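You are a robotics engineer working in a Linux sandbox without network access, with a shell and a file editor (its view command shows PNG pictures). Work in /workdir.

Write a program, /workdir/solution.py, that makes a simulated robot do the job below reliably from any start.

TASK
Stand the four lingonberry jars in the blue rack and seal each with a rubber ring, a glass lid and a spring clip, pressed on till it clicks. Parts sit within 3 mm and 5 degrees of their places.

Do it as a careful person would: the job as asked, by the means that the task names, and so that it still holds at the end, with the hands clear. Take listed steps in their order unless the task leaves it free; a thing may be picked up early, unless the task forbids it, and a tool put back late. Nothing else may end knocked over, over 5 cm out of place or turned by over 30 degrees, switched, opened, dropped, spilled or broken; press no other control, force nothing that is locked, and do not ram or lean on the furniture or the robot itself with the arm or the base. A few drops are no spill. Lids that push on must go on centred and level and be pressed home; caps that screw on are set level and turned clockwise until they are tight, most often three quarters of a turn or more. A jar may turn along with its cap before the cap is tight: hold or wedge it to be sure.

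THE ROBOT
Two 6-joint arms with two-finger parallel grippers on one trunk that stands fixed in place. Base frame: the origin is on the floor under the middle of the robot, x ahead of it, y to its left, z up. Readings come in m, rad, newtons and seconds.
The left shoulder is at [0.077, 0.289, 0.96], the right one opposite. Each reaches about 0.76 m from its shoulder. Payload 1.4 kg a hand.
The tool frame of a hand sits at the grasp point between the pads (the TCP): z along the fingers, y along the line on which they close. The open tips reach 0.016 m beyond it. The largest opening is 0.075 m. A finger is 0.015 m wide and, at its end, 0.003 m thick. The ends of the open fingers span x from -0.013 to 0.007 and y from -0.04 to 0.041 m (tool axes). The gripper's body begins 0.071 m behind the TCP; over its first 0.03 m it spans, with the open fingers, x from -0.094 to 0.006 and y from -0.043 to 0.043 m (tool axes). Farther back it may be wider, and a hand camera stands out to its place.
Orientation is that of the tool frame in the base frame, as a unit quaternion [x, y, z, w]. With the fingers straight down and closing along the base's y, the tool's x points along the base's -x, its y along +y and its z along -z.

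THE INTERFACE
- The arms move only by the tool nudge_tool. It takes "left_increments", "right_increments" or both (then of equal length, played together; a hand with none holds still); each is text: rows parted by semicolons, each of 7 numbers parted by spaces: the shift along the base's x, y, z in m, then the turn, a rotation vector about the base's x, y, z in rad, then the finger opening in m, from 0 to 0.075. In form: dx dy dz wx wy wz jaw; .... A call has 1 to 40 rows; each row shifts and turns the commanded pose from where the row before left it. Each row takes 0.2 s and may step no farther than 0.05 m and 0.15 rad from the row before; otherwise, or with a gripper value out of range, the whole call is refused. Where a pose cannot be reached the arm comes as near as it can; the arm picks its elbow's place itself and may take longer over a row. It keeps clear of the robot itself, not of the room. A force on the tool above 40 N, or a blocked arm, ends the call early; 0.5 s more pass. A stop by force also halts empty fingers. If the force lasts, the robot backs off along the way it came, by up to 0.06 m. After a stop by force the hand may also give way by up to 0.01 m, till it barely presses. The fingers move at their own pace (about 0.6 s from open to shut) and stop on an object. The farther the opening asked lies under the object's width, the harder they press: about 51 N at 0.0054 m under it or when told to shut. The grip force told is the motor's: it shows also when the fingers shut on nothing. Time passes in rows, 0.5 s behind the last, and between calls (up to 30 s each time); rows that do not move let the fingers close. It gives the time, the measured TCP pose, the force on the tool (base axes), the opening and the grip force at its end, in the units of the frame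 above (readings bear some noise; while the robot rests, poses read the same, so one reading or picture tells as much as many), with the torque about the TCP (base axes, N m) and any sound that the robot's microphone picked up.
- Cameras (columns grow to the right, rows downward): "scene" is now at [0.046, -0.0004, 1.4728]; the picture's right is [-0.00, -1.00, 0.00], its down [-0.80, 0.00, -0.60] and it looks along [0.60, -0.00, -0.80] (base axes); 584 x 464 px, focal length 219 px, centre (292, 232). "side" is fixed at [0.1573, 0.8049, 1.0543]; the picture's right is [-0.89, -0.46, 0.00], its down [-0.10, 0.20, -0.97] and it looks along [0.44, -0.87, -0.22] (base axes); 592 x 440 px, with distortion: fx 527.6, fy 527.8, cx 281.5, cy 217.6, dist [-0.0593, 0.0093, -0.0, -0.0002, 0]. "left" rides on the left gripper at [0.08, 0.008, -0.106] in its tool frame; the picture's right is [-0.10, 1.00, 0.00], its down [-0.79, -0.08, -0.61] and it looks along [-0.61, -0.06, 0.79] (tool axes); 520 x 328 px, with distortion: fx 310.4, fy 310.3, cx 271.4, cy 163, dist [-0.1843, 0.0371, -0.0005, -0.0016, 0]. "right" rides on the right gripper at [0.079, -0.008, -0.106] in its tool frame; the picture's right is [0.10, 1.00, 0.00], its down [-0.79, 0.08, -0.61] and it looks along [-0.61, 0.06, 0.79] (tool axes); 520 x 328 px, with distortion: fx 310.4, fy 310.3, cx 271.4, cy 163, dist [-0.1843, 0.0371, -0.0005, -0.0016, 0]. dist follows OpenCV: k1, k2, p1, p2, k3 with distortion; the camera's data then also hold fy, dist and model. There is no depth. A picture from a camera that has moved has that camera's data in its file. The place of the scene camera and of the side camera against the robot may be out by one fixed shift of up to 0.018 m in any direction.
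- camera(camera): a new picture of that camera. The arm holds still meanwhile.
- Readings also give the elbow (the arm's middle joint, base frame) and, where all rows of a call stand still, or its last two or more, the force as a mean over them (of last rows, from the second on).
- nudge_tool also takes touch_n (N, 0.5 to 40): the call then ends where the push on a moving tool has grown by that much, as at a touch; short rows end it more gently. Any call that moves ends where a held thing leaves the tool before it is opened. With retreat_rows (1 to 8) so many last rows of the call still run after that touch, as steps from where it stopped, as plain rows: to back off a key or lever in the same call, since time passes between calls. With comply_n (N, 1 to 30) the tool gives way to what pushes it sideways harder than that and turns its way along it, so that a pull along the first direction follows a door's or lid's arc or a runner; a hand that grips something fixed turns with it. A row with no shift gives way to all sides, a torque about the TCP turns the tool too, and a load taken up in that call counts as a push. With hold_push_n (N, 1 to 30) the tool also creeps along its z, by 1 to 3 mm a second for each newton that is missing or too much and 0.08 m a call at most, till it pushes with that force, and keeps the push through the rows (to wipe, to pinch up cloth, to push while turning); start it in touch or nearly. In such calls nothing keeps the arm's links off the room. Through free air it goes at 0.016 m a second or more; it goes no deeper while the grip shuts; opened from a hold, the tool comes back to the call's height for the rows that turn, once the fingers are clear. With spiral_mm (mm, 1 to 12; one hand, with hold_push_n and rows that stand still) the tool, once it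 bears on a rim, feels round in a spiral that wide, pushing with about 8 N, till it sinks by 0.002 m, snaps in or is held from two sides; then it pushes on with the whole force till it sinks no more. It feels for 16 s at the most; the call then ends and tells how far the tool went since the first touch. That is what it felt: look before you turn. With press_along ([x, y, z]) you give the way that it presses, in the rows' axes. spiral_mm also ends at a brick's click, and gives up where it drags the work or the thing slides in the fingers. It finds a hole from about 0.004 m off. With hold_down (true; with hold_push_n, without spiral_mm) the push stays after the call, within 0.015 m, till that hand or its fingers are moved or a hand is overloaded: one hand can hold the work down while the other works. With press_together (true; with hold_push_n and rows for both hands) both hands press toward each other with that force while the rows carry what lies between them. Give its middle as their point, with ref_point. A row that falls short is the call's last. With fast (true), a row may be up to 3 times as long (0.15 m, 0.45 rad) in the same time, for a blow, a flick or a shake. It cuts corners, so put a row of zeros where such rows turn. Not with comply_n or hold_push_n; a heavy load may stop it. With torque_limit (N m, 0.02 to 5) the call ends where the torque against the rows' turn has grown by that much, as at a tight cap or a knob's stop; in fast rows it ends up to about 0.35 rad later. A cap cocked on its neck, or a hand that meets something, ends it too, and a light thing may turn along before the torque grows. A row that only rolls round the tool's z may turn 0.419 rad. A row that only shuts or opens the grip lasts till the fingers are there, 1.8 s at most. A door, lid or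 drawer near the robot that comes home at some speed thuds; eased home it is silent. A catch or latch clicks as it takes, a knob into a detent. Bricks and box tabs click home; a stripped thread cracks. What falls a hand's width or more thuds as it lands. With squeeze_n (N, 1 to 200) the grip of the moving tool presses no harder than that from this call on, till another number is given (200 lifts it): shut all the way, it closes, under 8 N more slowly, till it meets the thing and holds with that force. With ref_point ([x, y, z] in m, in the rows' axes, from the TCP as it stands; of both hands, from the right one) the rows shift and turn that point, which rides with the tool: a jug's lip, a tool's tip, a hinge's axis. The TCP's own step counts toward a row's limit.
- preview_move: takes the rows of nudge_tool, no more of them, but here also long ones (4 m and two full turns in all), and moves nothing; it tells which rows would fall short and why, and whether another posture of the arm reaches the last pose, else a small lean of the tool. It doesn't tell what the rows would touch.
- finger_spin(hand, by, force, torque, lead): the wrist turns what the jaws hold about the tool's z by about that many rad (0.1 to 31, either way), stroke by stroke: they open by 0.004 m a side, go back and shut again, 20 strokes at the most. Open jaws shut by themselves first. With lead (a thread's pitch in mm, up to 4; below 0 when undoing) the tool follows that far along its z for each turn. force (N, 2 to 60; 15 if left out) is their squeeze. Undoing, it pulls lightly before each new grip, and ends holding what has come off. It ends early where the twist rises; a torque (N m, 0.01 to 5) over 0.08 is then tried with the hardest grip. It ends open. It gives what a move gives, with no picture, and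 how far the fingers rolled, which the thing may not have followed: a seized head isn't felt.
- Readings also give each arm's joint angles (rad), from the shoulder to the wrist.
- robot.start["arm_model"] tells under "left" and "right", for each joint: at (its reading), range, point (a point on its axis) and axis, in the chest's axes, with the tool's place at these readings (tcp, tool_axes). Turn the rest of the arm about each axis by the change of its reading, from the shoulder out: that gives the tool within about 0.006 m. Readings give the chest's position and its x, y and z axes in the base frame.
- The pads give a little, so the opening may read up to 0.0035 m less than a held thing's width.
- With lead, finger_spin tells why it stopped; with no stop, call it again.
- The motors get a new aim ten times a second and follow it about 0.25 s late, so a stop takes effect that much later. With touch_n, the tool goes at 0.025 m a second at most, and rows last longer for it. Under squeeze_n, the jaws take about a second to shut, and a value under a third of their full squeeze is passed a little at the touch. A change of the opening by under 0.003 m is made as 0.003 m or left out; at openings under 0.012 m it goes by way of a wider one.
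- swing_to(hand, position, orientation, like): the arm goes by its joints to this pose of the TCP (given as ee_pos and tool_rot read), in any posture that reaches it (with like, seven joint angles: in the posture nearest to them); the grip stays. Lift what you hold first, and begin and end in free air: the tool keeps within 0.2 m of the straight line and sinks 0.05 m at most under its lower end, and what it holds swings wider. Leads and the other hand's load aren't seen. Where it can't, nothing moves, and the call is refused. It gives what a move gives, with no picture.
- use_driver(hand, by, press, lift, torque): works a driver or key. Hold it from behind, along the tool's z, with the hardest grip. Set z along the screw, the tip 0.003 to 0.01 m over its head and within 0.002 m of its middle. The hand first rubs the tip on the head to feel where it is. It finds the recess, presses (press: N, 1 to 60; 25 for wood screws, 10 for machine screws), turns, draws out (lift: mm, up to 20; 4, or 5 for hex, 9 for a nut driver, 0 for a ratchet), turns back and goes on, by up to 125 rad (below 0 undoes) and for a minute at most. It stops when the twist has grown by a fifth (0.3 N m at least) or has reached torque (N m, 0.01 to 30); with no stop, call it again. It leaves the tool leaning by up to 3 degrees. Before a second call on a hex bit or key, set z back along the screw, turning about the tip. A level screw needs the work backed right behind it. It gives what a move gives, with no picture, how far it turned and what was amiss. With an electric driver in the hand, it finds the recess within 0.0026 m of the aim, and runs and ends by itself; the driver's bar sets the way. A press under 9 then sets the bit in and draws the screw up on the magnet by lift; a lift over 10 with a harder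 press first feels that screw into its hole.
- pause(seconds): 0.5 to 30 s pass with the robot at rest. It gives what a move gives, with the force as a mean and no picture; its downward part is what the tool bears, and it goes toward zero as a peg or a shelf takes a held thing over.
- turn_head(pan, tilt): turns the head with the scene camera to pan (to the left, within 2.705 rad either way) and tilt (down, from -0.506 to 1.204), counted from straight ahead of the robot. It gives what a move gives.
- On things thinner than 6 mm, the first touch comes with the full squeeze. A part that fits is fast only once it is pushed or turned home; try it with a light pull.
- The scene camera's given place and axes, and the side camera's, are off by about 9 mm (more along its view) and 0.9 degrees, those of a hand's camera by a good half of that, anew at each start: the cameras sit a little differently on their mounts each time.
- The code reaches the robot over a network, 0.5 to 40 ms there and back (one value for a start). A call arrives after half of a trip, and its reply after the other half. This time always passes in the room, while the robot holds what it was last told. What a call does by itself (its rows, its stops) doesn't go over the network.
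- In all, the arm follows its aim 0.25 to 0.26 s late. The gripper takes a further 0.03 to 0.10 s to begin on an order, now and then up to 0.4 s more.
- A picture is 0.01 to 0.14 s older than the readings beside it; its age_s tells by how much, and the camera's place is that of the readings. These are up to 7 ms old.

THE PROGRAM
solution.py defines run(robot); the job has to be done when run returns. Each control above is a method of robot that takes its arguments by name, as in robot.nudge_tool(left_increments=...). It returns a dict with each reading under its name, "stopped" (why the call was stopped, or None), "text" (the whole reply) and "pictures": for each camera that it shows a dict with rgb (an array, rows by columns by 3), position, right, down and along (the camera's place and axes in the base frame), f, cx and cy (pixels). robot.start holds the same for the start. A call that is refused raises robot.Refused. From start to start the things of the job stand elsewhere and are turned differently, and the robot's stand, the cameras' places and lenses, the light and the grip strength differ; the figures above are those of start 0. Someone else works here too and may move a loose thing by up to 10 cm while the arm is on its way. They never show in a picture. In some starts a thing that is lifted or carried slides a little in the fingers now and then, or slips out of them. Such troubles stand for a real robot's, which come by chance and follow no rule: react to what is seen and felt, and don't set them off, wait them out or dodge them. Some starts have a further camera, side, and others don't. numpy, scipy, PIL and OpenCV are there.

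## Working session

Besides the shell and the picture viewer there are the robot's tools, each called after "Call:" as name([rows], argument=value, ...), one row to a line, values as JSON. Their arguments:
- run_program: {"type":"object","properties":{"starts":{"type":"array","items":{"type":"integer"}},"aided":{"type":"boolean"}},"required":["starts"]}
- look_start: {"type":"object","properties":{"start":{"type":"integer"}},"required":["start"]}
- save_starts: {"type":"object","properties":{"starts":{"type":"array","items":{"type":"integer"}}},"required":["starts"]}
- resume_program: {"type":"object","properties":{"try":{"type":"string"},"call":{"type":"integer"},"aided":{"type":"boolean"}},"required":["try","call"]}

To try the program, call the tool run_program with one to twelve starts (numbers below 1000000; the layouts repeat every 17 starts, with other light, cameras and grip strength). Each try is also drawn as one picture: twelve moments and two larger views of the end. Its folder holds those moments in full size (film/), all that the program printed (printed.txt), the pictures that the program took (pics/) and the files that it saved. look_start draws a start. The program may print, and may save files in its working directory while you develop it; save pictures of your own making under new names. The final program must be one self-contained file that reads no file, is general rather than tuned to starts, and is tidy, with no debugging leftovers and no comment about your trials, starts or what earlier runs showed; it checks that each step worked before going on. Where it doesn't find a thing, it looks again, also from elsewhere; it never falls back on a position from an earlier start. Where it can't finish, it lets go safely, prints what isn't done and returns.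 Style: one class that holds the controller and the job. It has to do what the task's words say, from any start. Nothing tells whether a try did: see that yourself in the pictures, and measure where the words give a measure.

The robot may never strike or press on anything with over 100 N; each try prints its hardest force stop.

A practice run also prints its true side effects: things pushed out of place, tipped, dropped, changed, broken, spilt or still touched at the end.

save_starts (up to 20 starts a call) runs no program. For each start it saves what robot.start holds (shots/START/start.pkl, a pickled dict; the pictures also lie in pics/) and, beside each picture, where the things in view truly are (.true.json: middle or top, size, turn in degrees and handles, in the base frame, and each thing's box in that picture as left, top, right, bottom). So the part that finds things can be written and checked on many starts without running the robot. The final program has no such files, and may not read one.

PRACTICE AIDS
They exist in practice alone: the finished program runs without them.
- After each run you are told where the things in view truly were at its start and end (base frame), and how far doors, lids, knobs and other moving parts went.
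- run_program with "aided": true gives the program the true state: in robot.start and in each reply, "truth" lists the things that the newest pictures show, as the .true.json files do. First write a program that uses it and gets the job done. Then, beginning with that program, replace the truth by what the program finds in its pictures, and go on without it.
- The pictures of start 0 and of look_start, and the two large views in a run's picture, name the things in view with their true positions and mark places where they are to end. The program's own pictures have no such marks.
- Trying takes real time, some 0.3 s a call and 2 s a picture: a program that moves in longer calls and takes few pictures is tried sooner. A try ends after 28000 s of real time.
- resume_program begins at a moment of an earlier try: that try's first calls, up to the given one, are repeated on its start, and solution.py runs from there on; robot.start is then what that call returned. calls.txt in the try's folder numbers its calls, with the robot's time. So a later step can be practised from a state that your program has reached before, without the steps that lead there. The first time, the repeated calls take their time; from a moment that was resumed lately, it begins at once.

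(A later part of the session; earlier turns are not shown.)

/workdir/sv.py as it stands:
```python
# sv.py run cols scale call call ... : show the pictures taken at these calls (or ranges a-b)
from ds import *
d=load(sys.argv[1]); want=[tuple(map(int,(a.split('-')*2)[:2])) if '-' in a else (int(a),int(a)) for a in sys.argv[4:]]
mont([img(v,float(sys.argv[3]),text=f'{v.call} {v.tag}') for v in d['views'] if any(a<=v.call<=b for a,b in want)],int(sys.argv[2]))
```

Call:
run_program(starts=[4100,4101,4102,4103,4104,4105,4106,4107,4108,4109,4110,4111], aided=true)

```text
start 4100: the program ran to its end; ended at 1203 s after 764 calls; force stops 0; side effects: none; picture: runs/096_start4100/film.png
truly, at the start (base frame, m): preserving rack middle [0.401, 0.039, 0.759], turned -87.0 degrees; lingonberry jar middle [0.522, 0.457, 0.776], turned -79.0 degrees; rubber ring middle [0.465, 0.236, 0.767], turned -84.0 degrees; glass lid middle [0.497, 0.327, 0.756], turned 147.0 degrees; lingonberry jar middle [0.451, -0.343, 0.786], turned -88.0 degrees; rubber ring middle [0.444, -0.143, 0.767], turned -88.0 degrees; glass lid middle [0.564, -0.249, 0.746], turned 127.0 degrees; lingonberry jar middle [0.29, 0.437, 0.786], turned 92.0 degrees; rubber ring middle [0.296, 0.22, 0.767], turned -84.0 degrees; glass lid middle [0.383, 0.454, 0.756], turned -149.0 degrees; lingonberry jar middle [0.256, -0.455, 0.768], turned -6.0 degrees; rubber ring middle [0.274, -0.149, 0.767], turned -88.0 degrees; glass lid middle [0.356, -0.362, 0.756], turned 104.0 degrees; spring clip middle [0.387, 0.229, 0.772], turned -84.0 degrees; spring clip middle [0.367, -0.197, 0.772], turned 6.0 degrees; spring clip middle [0.307, 0.334, 0.772], turned 87.0 degrees
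truly, at the end (base frame, m): preserving rack middle [0.401, 0.039, 0.759], turned -87.0 degrees; lingonberry jar middle [0.455, -0.009, 0.784], turned -123.0 degrees; rubber ring middle [0.349, 0.086, 0.813], turned -128.0 degrees; glass lid middle [0.45, 0.092, 0.821], turned 67.0 degrees; lingonberry jar middle [0.354, -0.013, 0.784], turned -48.0 degrees; rubber ring middle [0.355, -0.014, 0.813], turned -55.0 degrees; glass lid middle [0.455, -0.008, 0.821], turned 158.0 degrees; lingonberry jar middle [0.449, 0.092, 0.784], turned -2.0 degrees; rubber ring middle [0.449, 0.092, 0.813], turned -70.0 degrees; glass lid middle [0.349, 0.086, 0.821], turned 143.0 degrees; lingonberry jar middle [0.349, 0.086, 0.784], turned 62.0 degrees; rubber ring middle [0.455, -0.009, 0.813], turned -71.0 degrees; glass lid middle [0.355, -0.013, 0.821], turned 160.0 degrees; spring clip middle [0.355, 0.084, 0.826], turned -109.0 degrees; spring clip middle [0.451, -0.003, 0.826], turned 32.0 degrees; spring clip middle [0.447, 0.098, 0.826], turned 19.0 degrees

start 4101: the program ran to its end; ended at 1207 s after 768 calls; force stops 0; side effects: none; picture: runs/096_start4101/film.png
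truly, at the start (base frame, m): preserving rack middle [0.392, -0.046, 0.759], turned -90.0 degrees; lingonberry jar middle [0.577, 0.333, 0.768], turned -89.0 degrees; rubber ring middle [0.46, 0.13, 0.767], turned -90.0 degrees; glass lid middle [0.517, 0.169, 0.754], turned -93.0 degrees; lingonberry jar middle [0.378, -0.377, 0.786], turned -88.0 degrees; rubber ring middle [0.463, -0.257, 0.767], turned -89.0 degrees; glass lid middle [0.495, -0.374, 0.756], turned 70.0 degrees; lingonberry jar middle [0.29, 0.368, 0.786], turned 150.0 degrees; rubber ring middle [0.29, 0.13, 0.767], turned -90.0 degrees; glass lid middle [0.263, 0.251, 0.756], turned 130.0 degrees; lingonberry jar middle [0.269, -0.493, 0.786], turned 31.0 degrees; rubber ring middle [0.293, -0.26, 0.767], turned -89.0 degrees; glass lid middle [0.53, -0.458, 0.753], turned 17.0 degrees; spring clip middle [0.382, 0.13, 0.772], turned -90.0 degrees; spring clip middle [0.437, -0.463, 0.772], turned -151.0 degrees; spring clip middle [0.372, 0.237, 0.772], turned -136.0 degrees
truly, at the end (base frame, m): preserving rack middle [0.392, -0.046, 0.759], turned -90.0 degrees; lingonberry jar middle [0.442, 0.005, 0.784], turned -156.0 degrees; rubber ring middle [0.442, 0.005, 0.813], turned -130.0 degrees; glass lid middle [0.444, -0.096, 0.821], turned -145.0 degrees; lingonberry jar middle [0.443, -0.096, 0.784], turned -47.0 degrees; rubber ring middle [0.342, -0.096, 0.813], turned -62.0 degrees; glass lid middle [0.343, -0.097, 0.821], turned 102.0 degrees; lingonberry jar middle [0.342, 0.003, 0.784], turned 86.0 degrees; rubber ring middle [0.443, -0.095, 0.813], turned 136.0 degrees; glass lid middle [0.342, 0.003, 0.821], turned 157.0 degrees; lingonberry jar middle [0.343, -0.096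, 0.784], turned 141.0 degrees; rubber ring middle [0.342, 0.003, 0.813], turned -73.0 degrees; glass lid middle [0.442, 0.006, 0.821], turned 62.0 degrees; spring clip middle [0.448, 0.004, 0.826], turned -98.0 degrees; spring clip middle [0.449, -0.097, 0.826], turned -99.0 degrees; spring clip middle [0.346, -0.002, 0.826], turned -148.0 degrees

start 4102: the program ran to its end; ended at 1211 s after 750 calls; force stops 0; side effects: none; picture: runs/096_start4102/film.png
truly, at the start (base frame, m): preserving rack middle [0.268, -0.004, 0.759], turned -93.0 degrees; lingonberry jar middle [0.49, 0.381, 0.781], turned 136.0 degrees; rubber ring middle [0.421, 0.188, 0.767], turned -90.0 degrees; glass lid middle [0.448, 0.28, 0.756], turned -141.0 degrees; lingonberry jar middle [0.526, -0.393, 0.768], turned -97.0 degrees; rubber ring middle [0.41, -0.2, 0.767], turned -90.0 degrees; glass lid middle [0.365, -0.308, 0.756], turned 81.0 degrees; lingonberry jar middle [0.285, 0.372, 0.786], turned -179.0 degrees; rubber ring middle [0.251, 0.186, 0.767], turned -90.0 degrees; glass lid middle [0.367, 0.393, 0.756], turned -101.0 degrees; lingonberry jar middle [0.279, -0.441, 0.786], turned 178.0 degrees; rubber ring middle [0.24, -0.2, 0.767], turned -90.0 degrees; glass lid middle [0.371, -0.417, 0.756], turned 93.0 degrees; spring clip middle [0.343, 0.187, 0.772], turned -90.0 degrees; spring clip middle [0.331, -0.197, 0.772], turned -65.0 degrees; spring clip middle [0.252, 0.269, 0.772], turned 68.0 degrees
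truly, at the end (base frame, m): preserving rack middle [0.268, -0.004, 0.759], turned -93.0 degrees; lingonberry jar middle [0.321, 0.043, 0.784], turned 96.0 degrees; rubber ring middle [0.222, 0.048, 0.813], turned -123.0 degrees; glass lid middle [0.32, 0.043, 0.821], turned 177.0 degrees; lingonberry jar middle [0.316, -0.056, 0.784], turned -69.0 degrees; rubber ring middle [0.215, -0.05, 0.813], turned -54.0 degrees; glass lid middle [0.315, -0.056, 0.821], turned 127.0 degrees; lingonberry jar middle [0.222, 0.048, 0.784], turned 134.0 degrees; rubber ring middle [0.321, 0.043, 0.813], turned -90.0 degrees; glass lid middle [0.221, 0.047, 0.821], turned -113.0 degrees; lingonberry jar middle [0.215, -0.05, 0.784], turned -133.0 degrees; rubber ring middle [0.316, -0.056, 0.813], turned -116.0 degrees; glass lid middle [0.215, -0.05, 0.821], turned -172.0 degrees; spring clip middle [0.321, -0.06, 0.826], turned -122.0 degrees; spring clip middle [0.324, 0.048, 0.826], turned -33.0 degrees; spring clip middle [0.216, 0.044, 0.826], turned 123.0 degrees

start 4103: the program ran to its end; ended at 1241 s after 774 calls; force stops 0; side effects: none; picture: runs/096_start4103/film.png
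truly, at the start (base frame, m): preserving rack middle [0.425, -0.11, 0.759], turned 82.0 degrees; lingonberry jar middle [0.602, 0.298, 0.776], turned -112.0 degrees; rubber ring middle [0.504, 0.114, 0.767], turned -84.0 degrees; glass lid middle [0.517, 0.203, 0.756], turned 169.0 degrees; lingonberry jar middle [0.494, -0.5, 0.786], turned -90.0 degrees; rubber ring middle [0.492, -0.3, 0.767], turned -90.0 degrees; glass lid middle [0.407, -0.402, 0.756], turned 54.0 degrees; lingonberry jar middle [0.314, 0.296, 0.786], turned -84.0 degrees; rubber ring middle [0.334, 0.097, 0.767], turned -84.0 degrees; glass lid middle [0.399, 0.304, 0.756], turned -84.0 degrees; lingonberry jar middle [0.28, -0.615, 0.768], turned -6.0 degrees; rubber ring middle [0.322, -0.301, 0.767], turned -90.0 degrees; glass lid middle [0.409, -0.501, 0.756], turned -90.0 degrees; spring clip middle [0.426, 0.106, 0.772], turned -84.0 degrees; spring clip middle [0.597, -0.444, 0.762], turned -85.0 degrees; spring clip middle [0.328, 0.202, 0.772], turned -34.0 degrees
truly, at the end (base frame, m): preserving rack middle [0.425, -0.11, 0.759], turned 82.0 degrees; lingonberry jar middle [0.368, -0.153, 0.784], turned -167.0 degrees; rubber ring middle [0.384, -0.055, 0.813], turned -114.0 degrees; glass lid middle [0.368, -0.153, 0.821], turned 144.0 degrees; lingonberry jar middle [0.468, -0.167, 0.784], turned -45.0 degrees; rubber ring middle [0.468, -0.167, 0.813], turned -49.0 degrees; glass lid middle [0.48, -0.068, 0.821], turned 98.0 degrees; lingonberry jar middle [0.383, -0.055, 0.784], turned -101.0 degrees; rubber ring middle [0.368, -0.153, 0.813], turned -102.0 degrees; glass lid middle [0.384, -0.055, 0.821], turned -163.0 degrees; lingonberry jar middle [0.481, -0.068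, 0.784], turned 128.0 degrees; rubber ring middle [0.482, -0.069, 0.813], turned -20.0 degrees; glass lid middle [0.469, -0.167, 0.821], turned -39.0 degrees; spring clip middle [0.375, -0.155, 0.826], turned -107.0 degrees; spring clip middle [0.487, -0.064, 0.826], turned -54.0 degrees; spring clip middle [0.388, -0.05, 0.826], turned -45.0 degrees

start 4104: the program ran to its end; ended at 1230 s after 787 calls; force stops 0; side effects: none; picture: runs/096_start4104/film.png
truly, at the start (base frame, m): preserving rack middle [0.443, 0.04, 0.759], turned 80.0 degrees; lingonberry jar middle [0.671, 0.453, 0.768], turned -88.0 degrees; rubber ring middle [0.56, 0.23, 0.767], turned -90.0 degrees; glass lid middle [0.582, 0.334, 0.756], turned -78.0 degrees; lingonberry jar middle [0.655, -0.254, 0.776], turned 142.0 degrees; rubber ring middle [0.56, -0.15, 0.767], turned -90.0 degrees; glass lid middle [0.552, -0.207, 0.756], turned 55.0 degrees; lingonberry jar middle [0.39, 0.43, 0.786], turned -90.0 degrees; rubber ring middle [0.39, 0.23, 0.767], turned -90.0 degrees; glass lid middle [0.48, 0.477, 0.756], turned 147.0 degrees; lingonberry jar middle [0.348, -0.379, 0.786], turned -6.0 degrees; rubber ring middle [0.39, -0.15, 0.767], turned -90.0 degrees; glass lid middle [0.475, -0.35, 0.756], turned -90.0 degrees; spring clip middle [0.482, 0.23, 0.772], turned -90.0 degrees; spring clip middle [0.577, -0.358, 0.772], turned -63.0 degrees; spring clip middle [0.456, 0.34, 0.772], turned 169.0 degrees
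truly, at the end (base frame, m): preserving rack middle [0.443, 0.04, 0.759], turned 80.0 degrees; lingonberry jar middle [0.403, 0.098, 0.784], turned 144.0 degrees; rubber ring middle [0.502, 0.08, 0.813], turned -61.0 degrees; glass lid middle [0.503, 0.079, 0.821], turned -108.0 degrees; lingonberry jar middle [0.502, 0.08, 0.784], turned 178.0 degrees; rubber ring middle [0.484, -0.017, 0.813], turned -119.0 degrees; glass lid middle [0.485, -0.017, 0.821], turned 18.0 degrees; lingonberry jar middle [0.385, -0.001, 0.784], turned -152.0 degrees; rubber ring middle [0.403, 0.098, 0.813], turned -85.0 degrees; glass lid middle [0.402, 0.097, 0.821], turned 53.0 degrees; lingonberry jar middle [0.484, -0.017, 0.784], turned 44.0 degrees; rubber ring middle [0.385, -0.001, 0.813], turned -75.0 degrees; glass lid middle [0.386, -0.001, 0.821], turned -40.0 degrees; spring clip middle [0.409, 0.095, 0.826], turned -110.0 degrees; spring clip middle [0.487, -0.011, 0.826], turned -23.0 degrees; spring clip middle [0.498, 0.075, 0.826], turned 137.0 degrees

start 4105: the program ran to its end; ended at 1151 s after 743 calls; force stops 0; side effects: none; picture: runs/096_start4105/film.png
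truly, at the start (base frame, m): preserving rack middle [0.389, -0.016, 0.759], turned -85.0 degrees; lingonberry jar middle [0.486, 0.386, 0.786], turned -54.0 degrees; rubber ring middle [0.46, 0.18, 0.767], turned -90.0 degrees; glass lid middle [0.442, 0.301, 0.756], turned 8.0 degrees; lingonberry jar middle [0.559, -0.409, 0.776], turned -148.0 degrees; rubber ring middle [0.441, -0.203, 0.767], turned -87.0 degrees; glass lid middle [0.478, -0.304, 0.756], turned -110.0 degrees; lingonberry jar middle [0.258, 0.407, 0.786], turned 179.0 degrees; rubber ring middle [0.29, 0.18, 0.767], turned -90.0 degrees; glass lid middle [0.369, 0.431, 0.755], turned -68.0 degrees; lingonberry jar middle [0.27, -0.448, 0.786], turned 83.0 degrees; rubber ring middle [0.272, -0.213, 0.767], turned -87.0 degrees; glass lid middle [0.368, -0.408, 0.756], turned -87.0 degrees; spring clip middle [0.38, 0.214, 0.772], turned -96.0 degrees; spring clip middle [0.376, -0.301, 0.772], turned 134.0 degrees; spring clip middle [0.243, 0.3, 0.765], turned 15.0 degrees
truly, at the end (base frame, m): preserving rack middle [0.389, -0.016, 0.759], turned -85.0 degrees; lingonberry jar middle [0.434, 0.04, 0.784], turned -100.0 degrees; rubber ring middle [0.345, -0.07, 0.813], turned -124.0 degrees; glass lid middle [0.435, 0.04, 0.821], turned -28.0 degrees; lingonberry jar middle [0.443, -0.061, 0.784], turned -119.0 degrees; rubber ring middle [0.443, -0.061, 0.813], turned -76.0 degrees; glass lid middle [0.443, -0.06, 0.821], turned -78.0 degrees; lingonberry jar middle [0.335, 0.03, 0.784], turned 103.0 degrees; rubber ring middle [0.435, 0.04, 0.813], turned -106.0 degrees; glass lid middle [0.345, -0.071, 0.821], turned -174.0 degrees; lingonberry jar middle [0.345, -0.07, 0.784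], turned -174.0 degrees; rubber ring middle [0.334, 0.031, 0.813], turned -101.0 degrees; glass lid middle [0.335, 0.031, 0.821], turned -4.0 degrees; spring clip middle [0.441, 0.037, 0.826], turned -116.0 degrees; spring clip middle [0.441, -0.067, 0.826], turned 165.0 degrees; spring clip middle [0.341, 0.027, 0.826], turned -118.0 degrees

start 4106: the program ran to its end; ended at 1059 s after 673 calls; force stops 0; side effects: none; picture: runs/096_start4106/film.png
truly, at the start (base frame, m): preserving rack middle [0.476, -0.114, 0.759], turned -95.0 degrees; lingonberry jar middle [0.605, 0.291, 0.786], turned 56.0 degrees; rubber ring middle [0.56, 0.07, 0.767], turned -91.0 degrees; glass lid middle [0.616, 0.168, 0.754], turned -19.0 degrees; lingonberry jar middle [0.635, -0.512, 0.781], turned 87.0 degrees; rubber ring middle [0.551, -0.304, 0.767], turned -87.0 degrees; glass lid middle [0.611, -0.396, 0.754], turned -159.0 degrees; lingonberry jar middle [0.351, 0.315, 0.786], turned 25.0 degrees; rubber ring middle [0.39, 0.073, 0.767], turned -91.0 degrees; glass lid middle [0.478, 0.272, 0.756], turned -91.0 degrees; lingonberry jar middle [0.394, -0.514, 0.786], turned -87.0 degrees; rubber ring middle [0.382, -0.314, 0.767], turned -87.0 degrees; glass lid middle [0.479, -0.509, 0.756], turned -87.0 degrees; spring clip middle [0.482, 0.072, 0.772], turned -91.0 degrees; spring clip middle [0.524, -0.404, 0.772], turned -87.0 degrees; spring clip middle [0.44, 0.165, 0.772], turned -102.0 degrees
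truly, at the end (base frame, m): preserving rack middle [0.476, -0.114, 0.759], turned -95.0 degrees; lingonberry jar middle [0.422, -0.16, 0.784], turned 6.0 degrees; rubber ring middle [0.43, -0.059, 0.813], turned -114.0 degrees; glass lid middle [0.53, -0.069, 0.821], turned -41.0 degrees; lingonberry jar middle [0.52, -0.168, 0.784], turned 122.0 degrees; rubber ring middle [0.519, -0.168, 0.813], turned -83.0 degrees; glass lid middle [0.52, -0.168, 0.821], turned -151.0 degrees; lingonberry jar middle [0.43, -0.059, 0.784], turned -21.0 degrees; rubber ring middle [0.422, -0.16, 0.813], turned -108.0 degrees; glass lid middle [0.429, -0.059, 0.821], turned -117.0 degrees; lingonberry jar middle [0.53, -0.069, 0.784], turned -26.0 degrees; rubber ring middle [0.53, -0.07, 0.813], turned -76.0 degrees; glass lid middle [0.422, -0.16, 0.821], turned -38.0 degrees; spring clip middle [0.537, -0.069, 0.826], turned -91.0 degrees; spring clip middle [0.427, -0.155, 0.826], turned -53.0 degrees; spring clip middle [0.436, -0.063, 0.826], turned -126.0 degrees

start 4107: the program ran to its end; ended at 1199 s after 751 calls; force stops 0; side effects: none; picture: runs/096_start4107/film.png
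truly, at the start (base frame, m): preserving rack middle [0.501, -0.092, 0.759], turned -90.0 degrees; lingonberry jar middle [0.6, 0.308, 0.786], turned 125.0 degrees; rubber ring middle [0.561, 0.094, 0.767], turned -92.0 degrees; glass lid middle [0.583, 0.22, 0.756], turned -175.0 degrees; lingonberry jar middle [0.632, -0.501, 0.776], turned 30.0 degrees; rubber ring middle [0.56, -0.3, 0.767], turned -90.0 degrees; glass lid middle [0.525, -0.515, 0.756], turned -146.0 degrees; lingonberry jar middle [0.392, 0.331, 0.786], turned -118.0 degrees; rubber ring middle [0.391, 0.099, 0.767], turned -92.0 degrees; glass lid middle [0.484, 0.31, 0.756], turned 165.0 degrees; lingonberry jar middle [0.391, -0.613, 0.768], turned 9.0 degrees; rubber ring middle [0.39, -0.3, 0.767], turned -90.0 degrees; glass lid middle [0.667, -0.332, 0.746], turned -102.0 degrees; spring clip middle [0.483, 0.096, 0.772], turned -92.0 degrees; spring clip middle [0.541, -0.395, 0.772], turned 105.0 degrees; spring clip middle [0.462, 0.203, 0.772], turned -26.0 degrees
truly, at the end (base frame, m): preserving rack middle [0.501, -0.092, 0.759], turned -90.0 degrees; lingonberry jar middle [0.552, -0.042, 0.784], turned 89.0 degrees; rubber ring middle [0.451, -0.04, 0.813], turned -139.0 degrees; glass lid middle [0.451, -0.04, 0.821], turned 151.0 degrees; lingonberry jar middle [0.55, -0.142, 0.784], turned 67.0 degrees; rubber ring middle [0.553, -0.042, 0.813], turned -48.0 degrees; glass lid middle [0.55, -0.141, 0.821], turned -105.0 degrees; lingonberry jar middle [0.451, -0.04, 0.784], turned -166.0 degrees; rubber ring middle [0.55, -0.142, 0.813], turned -95.0 degrees; glass lid middle [0.452, -0.142, 0.821], turned 130.0 degrees; lingonberry jar middle [0.451, -0.142, 0.784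], turned 176.0 degrees; rubber ring middle [0.451, -0.142, 0.813], turned -75.0 degrees; glass lid middle [0.553, -0.041, 0.821], turned -57.0 degrees; spring clip middle [0.559, -0.044, 0.826], turned -107.0 degrees; spring clip middle [0.545, -0.147, 0.826], turned 137.0 degrees; spring clip middle [0.457, -0.036, 0.826], turned -53.0 degrees

start 4108: the program ran to its end; ended at 1298 s after 829 calls; force stops 0; side effects: none; picture: runs/096_start4108/film.png
truly, at the start (base frame, m): preserving rack middle [0.406, -0.072, 0.759], turned -88.0 degrees; lingonberry jar middle [0.573, 0.343, 0.768], turned 89.0 degrees; rubber ring middle [0.46, 0.13, 0.767], turned -90.0 degrees; glass lid middle [0.462, 0.251, 0.756], turned 0.0 degrees; lingonberry jar middle [0.485, -0.449, 0.786], turned 75.0 degrees; rubber ring middle [0.46, -0.25, 0.767], turned -90.0 degrees; glass lid middle [0.477, -0.365, 0.756], turned 1.0 degrees; lingonberry jar middle [0.246, 0.373, 0.786], turned -53.0 degrees; rubber ring middle [0.29, 0.13, 0.767], turned -90.0 degrees; glass lid middle [0.391, 0.347, 0.756], turned 5.0 degrees; lingonberry jar middle [0.257, -0.434, 0.786], turned 99.0 degrees; rubber ring middle [0.29, -0.25, 0.767], turned -90.0 degrees; glass lid middle [0.381, -0.361, 0.756], turned 88.0 degrees; spring clip middle [0.382, 0.13, 0.772], turned -90.0 degrees; spring clip middle [0.381, -0.247, 0.772], turned -65.0 degrees; spring clip middle [0.276, 0.243, 0.772], turned 106.0 degrees
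truly, at the end (base frame, m): preserving rack middle [0.406, -0.072, 0.759], turned -88.0 degrees; lingonberry jar middle [0.454, -0.02, 0.784], turned 56.0 degrees; rubber ring middle [0.356, -0.023, 0.813], turned 178.0 degrees; glass lid middle [0.454, -0.02, 0.821], turned -33.0 degrees; lingonberry jar middle [0.458, -0.12, 0.784], turned 120.0 degrees; rubber ring middle [0.454, -0.02, 0.813], turned -45.0 degrees; glass lid middle [0.358, -0.122, 0.821], turned 42.0 degrees; lingonberry jar middle [0.356, -0.024, 0.784], turned -121.0 degrees; rubber ring middle [0.458, -0.12, 0.813], turned -131.0 degrees; glass lid middle [0.356, -0.023, 0.821], turned -51.0 degrees; lingonberry jar middle [0.357, -0.123, 0.784], turned 166.0 degrees; rubber ring middle [0.357, -0.123, 0.813], turned -96.0 degrees; glass lid middle [0.459, -0.119, 0.821], turned 139.0 degrees; spring clip middle [0.461, -0.021, 0.826], turned -102.0 degrees; spring clip middle [0.463, -0.116, 0.826], turned -49.0 degrees; spring clip middle [0.349, -0.025, 0.826], turned 102.0 degrees

start 4109: the program ran to its end; ended at 1271 s after 789 calls; force stops 0; side effects: none; picture: runs/096_start4109/film.png
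truly, at the start (base frame, m): preserving rack middle [0.407, -0.065, 0.759], turned -94.0 degrees; lingonberry jar middle [0.46, 0.33, 0.786], turned -90.0 degrees; rubber ring middle [0.46, 0.13, 0.767], turned -90.0 degrees; glass lid middle [0.572, 0.319, 0.746], turned -94.0 degrees; lingonberry jar middle [0.542, -0.425, 0.776], turned 11.0 degrees; rubber ring middle [0.451, -0.254, 0.767], turned -90.0 degrees; glass lid middle [0.506, -0.339, 0.754], turned 29.0 degrees; lingonberry jar middle [0.277, 0.368, 0.786], turned -161.0 degrees; rubber ring middle [0.29, 0.13, 0.767], turned -90.0 degrees; glass lid middle [0.375, 0.33, 0.756], turned -90.0 degrees; lingonberry jar middle [0.262, -0.429, 0.786], turned -97.0 degrees; rubber ring middle [0.281, -0.253, 0.767], turned -90.0 degrees; glass lid middle [0.398, -0.341, 0.756], turned 8.0 degrees; spring clip middle [0.397, 0.218, 0.772], turned -120.0 degrees; spring clip middle [0.372, -0.251, 0.772], turned -65.0 degrees; spring clip middle [0.233, 0.225, 0.77], turned -165.0 degrees
truly, at the end (base frame, m): preserving rack middle [0.407, -0.066, 0.759], turned -94.0 degrees; lingonberry jar middle [0.354, -0.112, 0.784], turned -152.0 degrees; rubber ring middle [0.361, -0.013, 0.813], turned -113.0 degrees; glass lid middle [0.46, -0.021, 0.821], turned -133.0 degrees; lingonberry jar middle [0.46, -0.02, 0.784], turned 46.0 degrees; rubber ring middle [0.46, -0.02, 0.813], turned -69.0 degrees; glass lid middle [0.355, -0.112, 0.821], turned 67.0 degrees; lingonberry jar middle [0.361, -0.013, 0.784], turned 108.0 degrees; rubber ring middle [0.453, -0.119, 0.813], turned -137.0 degrees; glass lid middle [0.361, -0.013, 0.821], turned -142.0 degrees; lingonberry jar middle [0.452, -0.119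, 0.784], turned -35.0 degrees; rubber ring middle [0.354, -0.112, 0.813], turned -95.0 degrees; glass lid middle [0.453, -0.118, 0.821], turned 71.0 degrees; spring clip middle [0.357, -0.118, 0.826], turned -159.0 degrees; spring clip middle [0.464, -0.015, 0.826], turned -38.0 degrees; spring clip middle [0.367, -0.014, 0.826], turned -103.0 degrees

start 4110: the program ran to its end; ended at 1051 s after 681 calls; force stops 0; side effects: none; picture: runs/096_start4110/film.png
truly, at the start (base frame, m): preserving rack middle [0.445, -0.052, 0.759], turned -87.0 degrees; lingonberry jar middle [0.51, 0.33, 0.786], turned -90.0 degrees; rubber ring middle [0.51, 0.13, 0.767], turned -90.0 degrees; glass lid middle [0.626, 0.264, 0.746], turned -54.0 degrees; lingonberry jar middle [0.601, -0.464, 0.776], turned 119.0 degrees; rubber ring middle [0.49, -0.256, 0.767], turned -87.0 degrees; glass lid middle [0.547, -0.34, 0.755], turned 77.0 degrees; lingonberry jar middle [0.303, 0.23, 0.786], turned -20.0 degrees; rubber ring middle [0.34, 0.13, 0.767], turned -90.0 degrees; glass lid middle [0.425, 0.33, 0.756], turned -90.0 degrees; lingonberry jar middle [0.289, -0.445, 0.786], turned 11.0 degrees; rubber ring middle [0.32, -0.266, 0.767], turned -87.0 degrees; glass lid middle [0.43, -0.367, 0.756], turned 12.0 degrees; spring clip middle [0.32, 0.373, 0.765], turned -13.0 degrees; spring clip middle [0.411, -0.258, 0.772], turned -62.0 degrees; spring clip middle [0.402, 0.223, 0.772], turned 26.0 degrees
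truly, at the end (base frame, m): preserving rack middle [0.445, -0.052, 0.759], turned -87.0 degrees; lingonberry jar middle [0.492, 0.001, 0.784], turned -129.0 degrees; rubber ring middle [0.491, 0.002, 0.813], turned -101.0 degrees; glass lid middle [0.491, 0.002, 0.821], turned -87.0 degrees; lingonberry jar middle [0.497, -0.099, 0.784], turned 179.0 degrees; rubber ring middle [0.398, -0.105, 0.813], turned -68.0 degrees; glass lid middle [0.498, -0.099, 0.821], turned 104.0 degrees; lingonberry jar middle [0.393, -0.005, 0.784], turned -19.0 degrees; rubber ring middle [0.393, -0.005, 0.813], turned -115.0 degrees; glass lid middle [0.394, -0.005, 0.821], turned -155.0 degrees; lingonberry jar middle [0.398, -0.104, 0.784], turned 119.0 degrees; rubber ring middle [0.498, -0.099, 0.813], turned -94.0 degrees; glass lid middle [0.399, -0.104, 0.821], turned 53.0 degrees; spring clip middle [0.4, -0.006, 0.826], turned -103.0 degrees; spring clip middle [0.502, -0.094, 0.826], turned -41.0 degrees; spring clip middle [0.492, 0.008, 0.826], turned 3.0 degrees

start 4111: the program ran to its end; ended at 1778 s after 1055 calls; force stops 0; side effects: none; picture: runs/096_start4111/film.png
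truly, at the start (base frame, m): preserving rack middle [0.479, -0.063, 0.759], turned 179.0 degrees; lingonberry jar middle [0.558, 0.339, 0.786], turned -87.0 degrees; rubber ring middle [0.569, 0.139, 0.767], turned -87.0 degrees; glass lid middle [0.616, 0.251, 0.754], turned -20.0 degrees; lingonberry jar middle [0.576, -0.407, 0.786], turned -91.0 degrees; rubber ring middle [0.566, -0.264, 0.767], turned -88.0 degrees; glass lid middle [0.489, -0.373, 0.756], turned 95.0 degrees; lingonberry jar middle [0.378, 0.445, 0.768], turned 0.0 degrees; rubber ring middle [0.399, 0.13, 0.767], turned -87.0 degrees; glass lid middle [0.473, 0.335, 0.756], turned -87.0 degrees; lingonberry jar middle [0.369, -0.394, 0.786], turned -158.0 degrees; rubber ring middle [0.396, -0.269, 0.767], turned -88.0 degrees; glass lid middle [0.486, -0.467, 0.756], turned -88.0 degrees; spring clip middle [0.47, 0.237, 0.772], turned -162.0 degrees; spring clip middle [0.487, -0.264, 0.772], turned -63.0 degrees; spring clip middle [0.359, 0.256, 0.77], turned -142.0 degrees
truly, at the end (base frame, m): preserving rack middle [0.479, -0.063, 0.759], turned 179.0 degrees; lingonberry jar middle [0.531, -0.014, 0.784], turned -125.0 degrees; rubber ring middle [0.431, -0.011, 0.813], turned -141.0 degrees; glass lid middle [0.531, -0.015, 0.821], turned -48.0 degrees; lingonberry jar middle [0.529, -0.115, 0.784], turned -41.0 degrees; rubber ring middle [0.53, -0.115, 0.813], turned -80.0 degrees; glass lid middle [0.429, -0.112, 0.821], turned 144.0 degrees; lingonberry jar middle [0.43, -0.012, 0.784], turned -108.0 degrees; rubber ring middle [0.531, -0.014, 0.813], turned -138.0 degrees; glass lid middle [0.48, 0.038, 0.754], turned -124.0 degrees; lingonberry jar middle [0.429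, -0.112, 0.784], turned -111.0 degrees; rubber ring middle [0.429, -0.112, 0.813], turned -34.0 degrees; glass lid middle [0.53, -0.115, 0.821], turned -31.0 degrees; spring clip middle [0.53, -0.021, 0.826], turned 174.0 degrees; spring clip middle [0.433, -0.107, 0.826], turned -40.0 degrees; spring clip middle [0.425, -0.017, 0.826], turned 136.0 degrees
```

```bash
cd /workdir && cp old/final_v3.py solution.py; for r in runs/*_start41??; do echo "$r $(grep stacks $r/out.txt)"; grep -E "TROUBLE|lower False|Traceback|Error" $r/out.txt | cut -c1-120; done
```

```text
runs/096_start4100 [764 1203s] stacks [4, 4, 4, 4]
[155 243s] TROUBLE the jar is not where it was
[525 815s] TROUBLE the lid is not in the hand
runs/096_start4101 [768 1207s] stacks [4, 4, 4, 4]
[505 786s]  lower False load off seat (3.4 1.7 6.7)
[651 1019s] TROUBLE the clip is not where it was
[665 1036s] TROUBLE the clip is not where it was
runs/096_start4102 [750 1211s] stacks [4, 4, 4, 4]
runs/096_start4103 [774 1241s] stacks [4, 4, 4, 4]
[512 809s] TROUBLE the lid is not in the hand
[543 860s]  lower False load off seat (0.4 0.0 6.5)
[613 971s]  lower False load off seat (3.1 2.0 5.2)
runs/096_start4104 [787 1230s] stacks [4, 4, 4, 4]
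[152 247s]  lower False load off seat (3.4 -3.7 14.2)
[179 293s] TROUBLE the jar is not in the hand
[190 305s] TROUBLE the jar is not where it was
[202 330s] TROUBLE the arm was stopped: stopped in row 3 (left hand): the held thing left the tool; the commanded pose i
[204 333s] TROUBLE the jar is not in the hand
runs/096_start4105 [743 1151s] stacks [4, 4, 4, 4]
[83 116s] TROUBLE the jar is not where it was
[109 164s]  lower False load off seat (4.2 -4.0 13.1)
runs/096_start4106 [673 1059s] stacks [4, 4, 4, 4]
[520 807s]  lower False load off seat (6.6 -4.4 7.2)
runs/096_start4107 [751 1199s] stacks [4, 4, 4, 4]
runs/096_start4108 [829 1298s] stacks [4, 4, 4, 4]
[612 945s] TROUBLE the lid is not where it was
[654 1003s] TROUBLE the lid is not where it was
runs/096_start4109 [789 1270s] stacks [4, 4, 4, 4]
[193 312s]  lower False load off seat (9.1 4.6 12.6)
[198 321s]  lower False load off seat (10.4 6.7 13.1)
[204 333s]  lower False load off seat (14.3 9.5 14.3)
[209 342s]  lower False load off seat (7.2 3.8 13.3)
[214 351s]  lower False load off seat (10.7 10.4 14.5)
[222 368s]  lower False load off seat (12.1 4.2 13.8)
[223 369s] TROUBLE the jar doesn't go down onto its seat
[524 842s]  lower False load off seat (0.3 -0.4 5.2)
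runs/096_start4110 [681 1052s] stacks [4, 4, 4, 4]
[89 130s] TROUBLE the jar is not where it was
runs/096_start4111 [1055 1778s] stacks [4, 4, 4, 4]
[544 847s]  lower False load off seat (6.6 2.1 8.3)
[616 957s] TROUBLE the lid is not in the hand
[652 1010s]  lower False load off seat (2.5 -1.9 6.7)
[658 1020s]  lower False load off seat (0.2 -1.0 6.6)
[667 1038s]  lower False load off seat (4.6 -4.3 7.1)
[673 1048s]  lower False load off seat (0.1 0.6 7.2)
[679 1059s]  lower False load off seat (3.7 0.2 7.0)
[683 1068s] TROUBLE the lid is not in the hand
[877 1446s] TROUBLE the clip doesn't go down onto its seat
[967 1631s]  lower False load off seat (6.5 -3.9 13.7)
```

```bash
cd /workdir; awk '{n=substr($1,2)+0} n>=596 && n<=735' runs/096_start4111/out.txt | grep -v "in err\|lower False" | cut -c1-150; python3 sv.py 096_start4111 5 0.6 610-705
```

```text
[599 930s]  jar ('(-2.1 -0.2 -0.3)', 0.56)
[599 930s]  EXAMINE lid seated tilt 0.1 0.80 (-1.4 -0.5 1.0) truth (0.821, 0, '(0.0 1.0)')
[599 930s] === step 12 lid known 2 plan 0.6s left [0.476 0.336 0.749] tilt 2.5 cost 0.7 lean 15 yaw 65 side 0
[605 941s]  seen [0.4812 0.3319 0.75  ] tilt 0.1 score 0.86 ([0.474, 0.335, 0.756], 0)
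[609 946s]  again (-0.1 2.1 0.0)
[615 955s]  load (4.3 0.4 19.3) d (-0.1 0.4 2.3) pitch 13.6 roll -0.5 score 0.81/0.25 w 0.0554
[616 957s]   ! left ['stopped in row 6 (left hand): the held thing left the tool; the commanded pose is now the measured one']
[616 957s] TROUBLE the lid is not in the hand
[623 964s]  NOT SEEN [0.4936 0.187  0.75  ] tilt 0.0 score 0.86 ([0.539, 0.217, 0.756], 180)
[627 967s]  survey {'jar': 4, 'ring': 4, 'lid': 4, 'clip': 4}
[627 967s] === step 13 lid known 2 plan 0.8s left [0.543 0.218 0.746] tilt 1.5 cost 0.2 lean 15 yaw -25 side 0
[631 976s]  seen [0.5452 0.2172 0.75  ] tilt 0.2 score 0.84 ([0.539, 0.217, 0.756], 180)
[635 981s]  again (-0.1 -1.6 0.0)
[640 989s]  load (3.7 0.1 17.6) d (-0.6 0.1 0.2) pitch 15.6 roll -0.2 score 0.80/0.68 w 0.0554
[644 995s]  load (3.7 0.2 20.8) d (-0.0 0.1 3.2) pitch 15.0 roll 0.1 score 0.72/0.23 w 0.0550
[644 995s]  jar ('(2.2 -1.2 -0.3)', 0.79)
[649 1003s]  load (3.7 0.2 20.8) d (-0.2 -0.4 -0.0) pitch 14.6 roll 0.0 score 0.84/0.82 w 0.0550
[649 1003s]  jar ('(0.4 -2.9 0.4)', 0.75)
[655 1013s]  load (3.7 0.2 20.8) d (-0.1 -0.4 -0.1) pitch 14.8 roll 0.1 score 0.79/0.79 w 0.0550
[655 1013s]  jar ('(0.5 -2.6 0.3)', 0.75)
[663 1028s]  load (3.7 0.2 20.8) d (-0.0 -0.4 -0.2) pitch 14.7 roll 0.1 score 0.81/0.80 w 0.0550
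[663 1028s]  jar ('(0.2 -2.7 0.3)', 0.75)
[670 1041s]  load (3.6 -0.1 20.5) d (-0.0 -0.3 -0.3) pitch 15.2 roll -0.1 score 0.82/0.74 w 0.0550
[670 1041s]  jar ('(0.5 -2.9 0.4)', 0.74)
[676 1052s]  load (3.6 -0.1 20.5) d (-0.4 -0.1 0.4) pitch 14.9 roll 0.1 score 0.81/0.79 w 0.0550
[676 1052s]  jar ('(0.9 -2.5 0.5)', 0.75)
[683 1068s]   ! left ['stopped in row 9 (left hand): the held thing left the tool; the commanded pose is now the measured one']
[683 1068s] TROUBLE the lid is not in the hand
[691 1076s]  jar ('(-0.1 -1.7 -0.2)', 0.7)
[691 1076s]  EXAMINE lid seated tilt 0.1 0.77 (-1.1 -1.6 8.6) truth (0.827, 180, '(0.0 -1.0)')
[691 1076s] === step 14 lid known 1 plan 0.3s left [0.63  0.256 0.736] tilt 16.2 cost 7.6 lean 40 yaw -4 side 0
[695 1082s]  seen [0.6315 0.2511 0.74  ] tilt 15.5 score 0.78 ([0.619, 0.254, 0.754], 16)
[697 1086s]  again (4.5 -0.7 0.0)
[703 1095s]  load (14.8 -0.2 12.0) d (3.1 -0.2 -5.8) pitch 39.2 roll 0.5 score 0.54/0.20 w 0.0546
[707 1101s]  load (14.8 -0.2 12.0) d (2.3 0.5 -3.5) pitch 40.8 roll 0.1 score 0.58/0.54 w 0.0546
[707 1101s]  jar ('(2.2 -3.0 -1.1)', 0.64)
[713 1112s]  load (14.8 -0.2 12.0) d (0.6 0.4 -0.0) pitch 38.7 roll 0.9 score 0.49/0.44 w 0.0546
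[713 1112s]  jar ('(1.6 -4.7 -0.7)', 0.64)
[717 1122s]  lower True load off seat (1.6 -2.4 2.7)
[723 1128s]  jar ('(-0.2 -0.5 -0.4)', 0.45)
[723 1128s]  EXAMINE lid seated tilt 0.0 0.77 (0.9 -1.9 -1.3) truth (0.821, 0, '(0.0 1.0)')
[723 1128s] === step 15 clip known 4 plan 1.5s left [0.47  0.246 0.748] tilt 2.0 cost 1.5 lean 30 yaw -7 side 0
[727 1136s]  seen [0.4743 0.2443 0.7493] tilt 0.2 score 0.73 ([0.472, 0.236, 0.772], 0)
[731 1141s]  again (1.0 -2.0 0.0)
```

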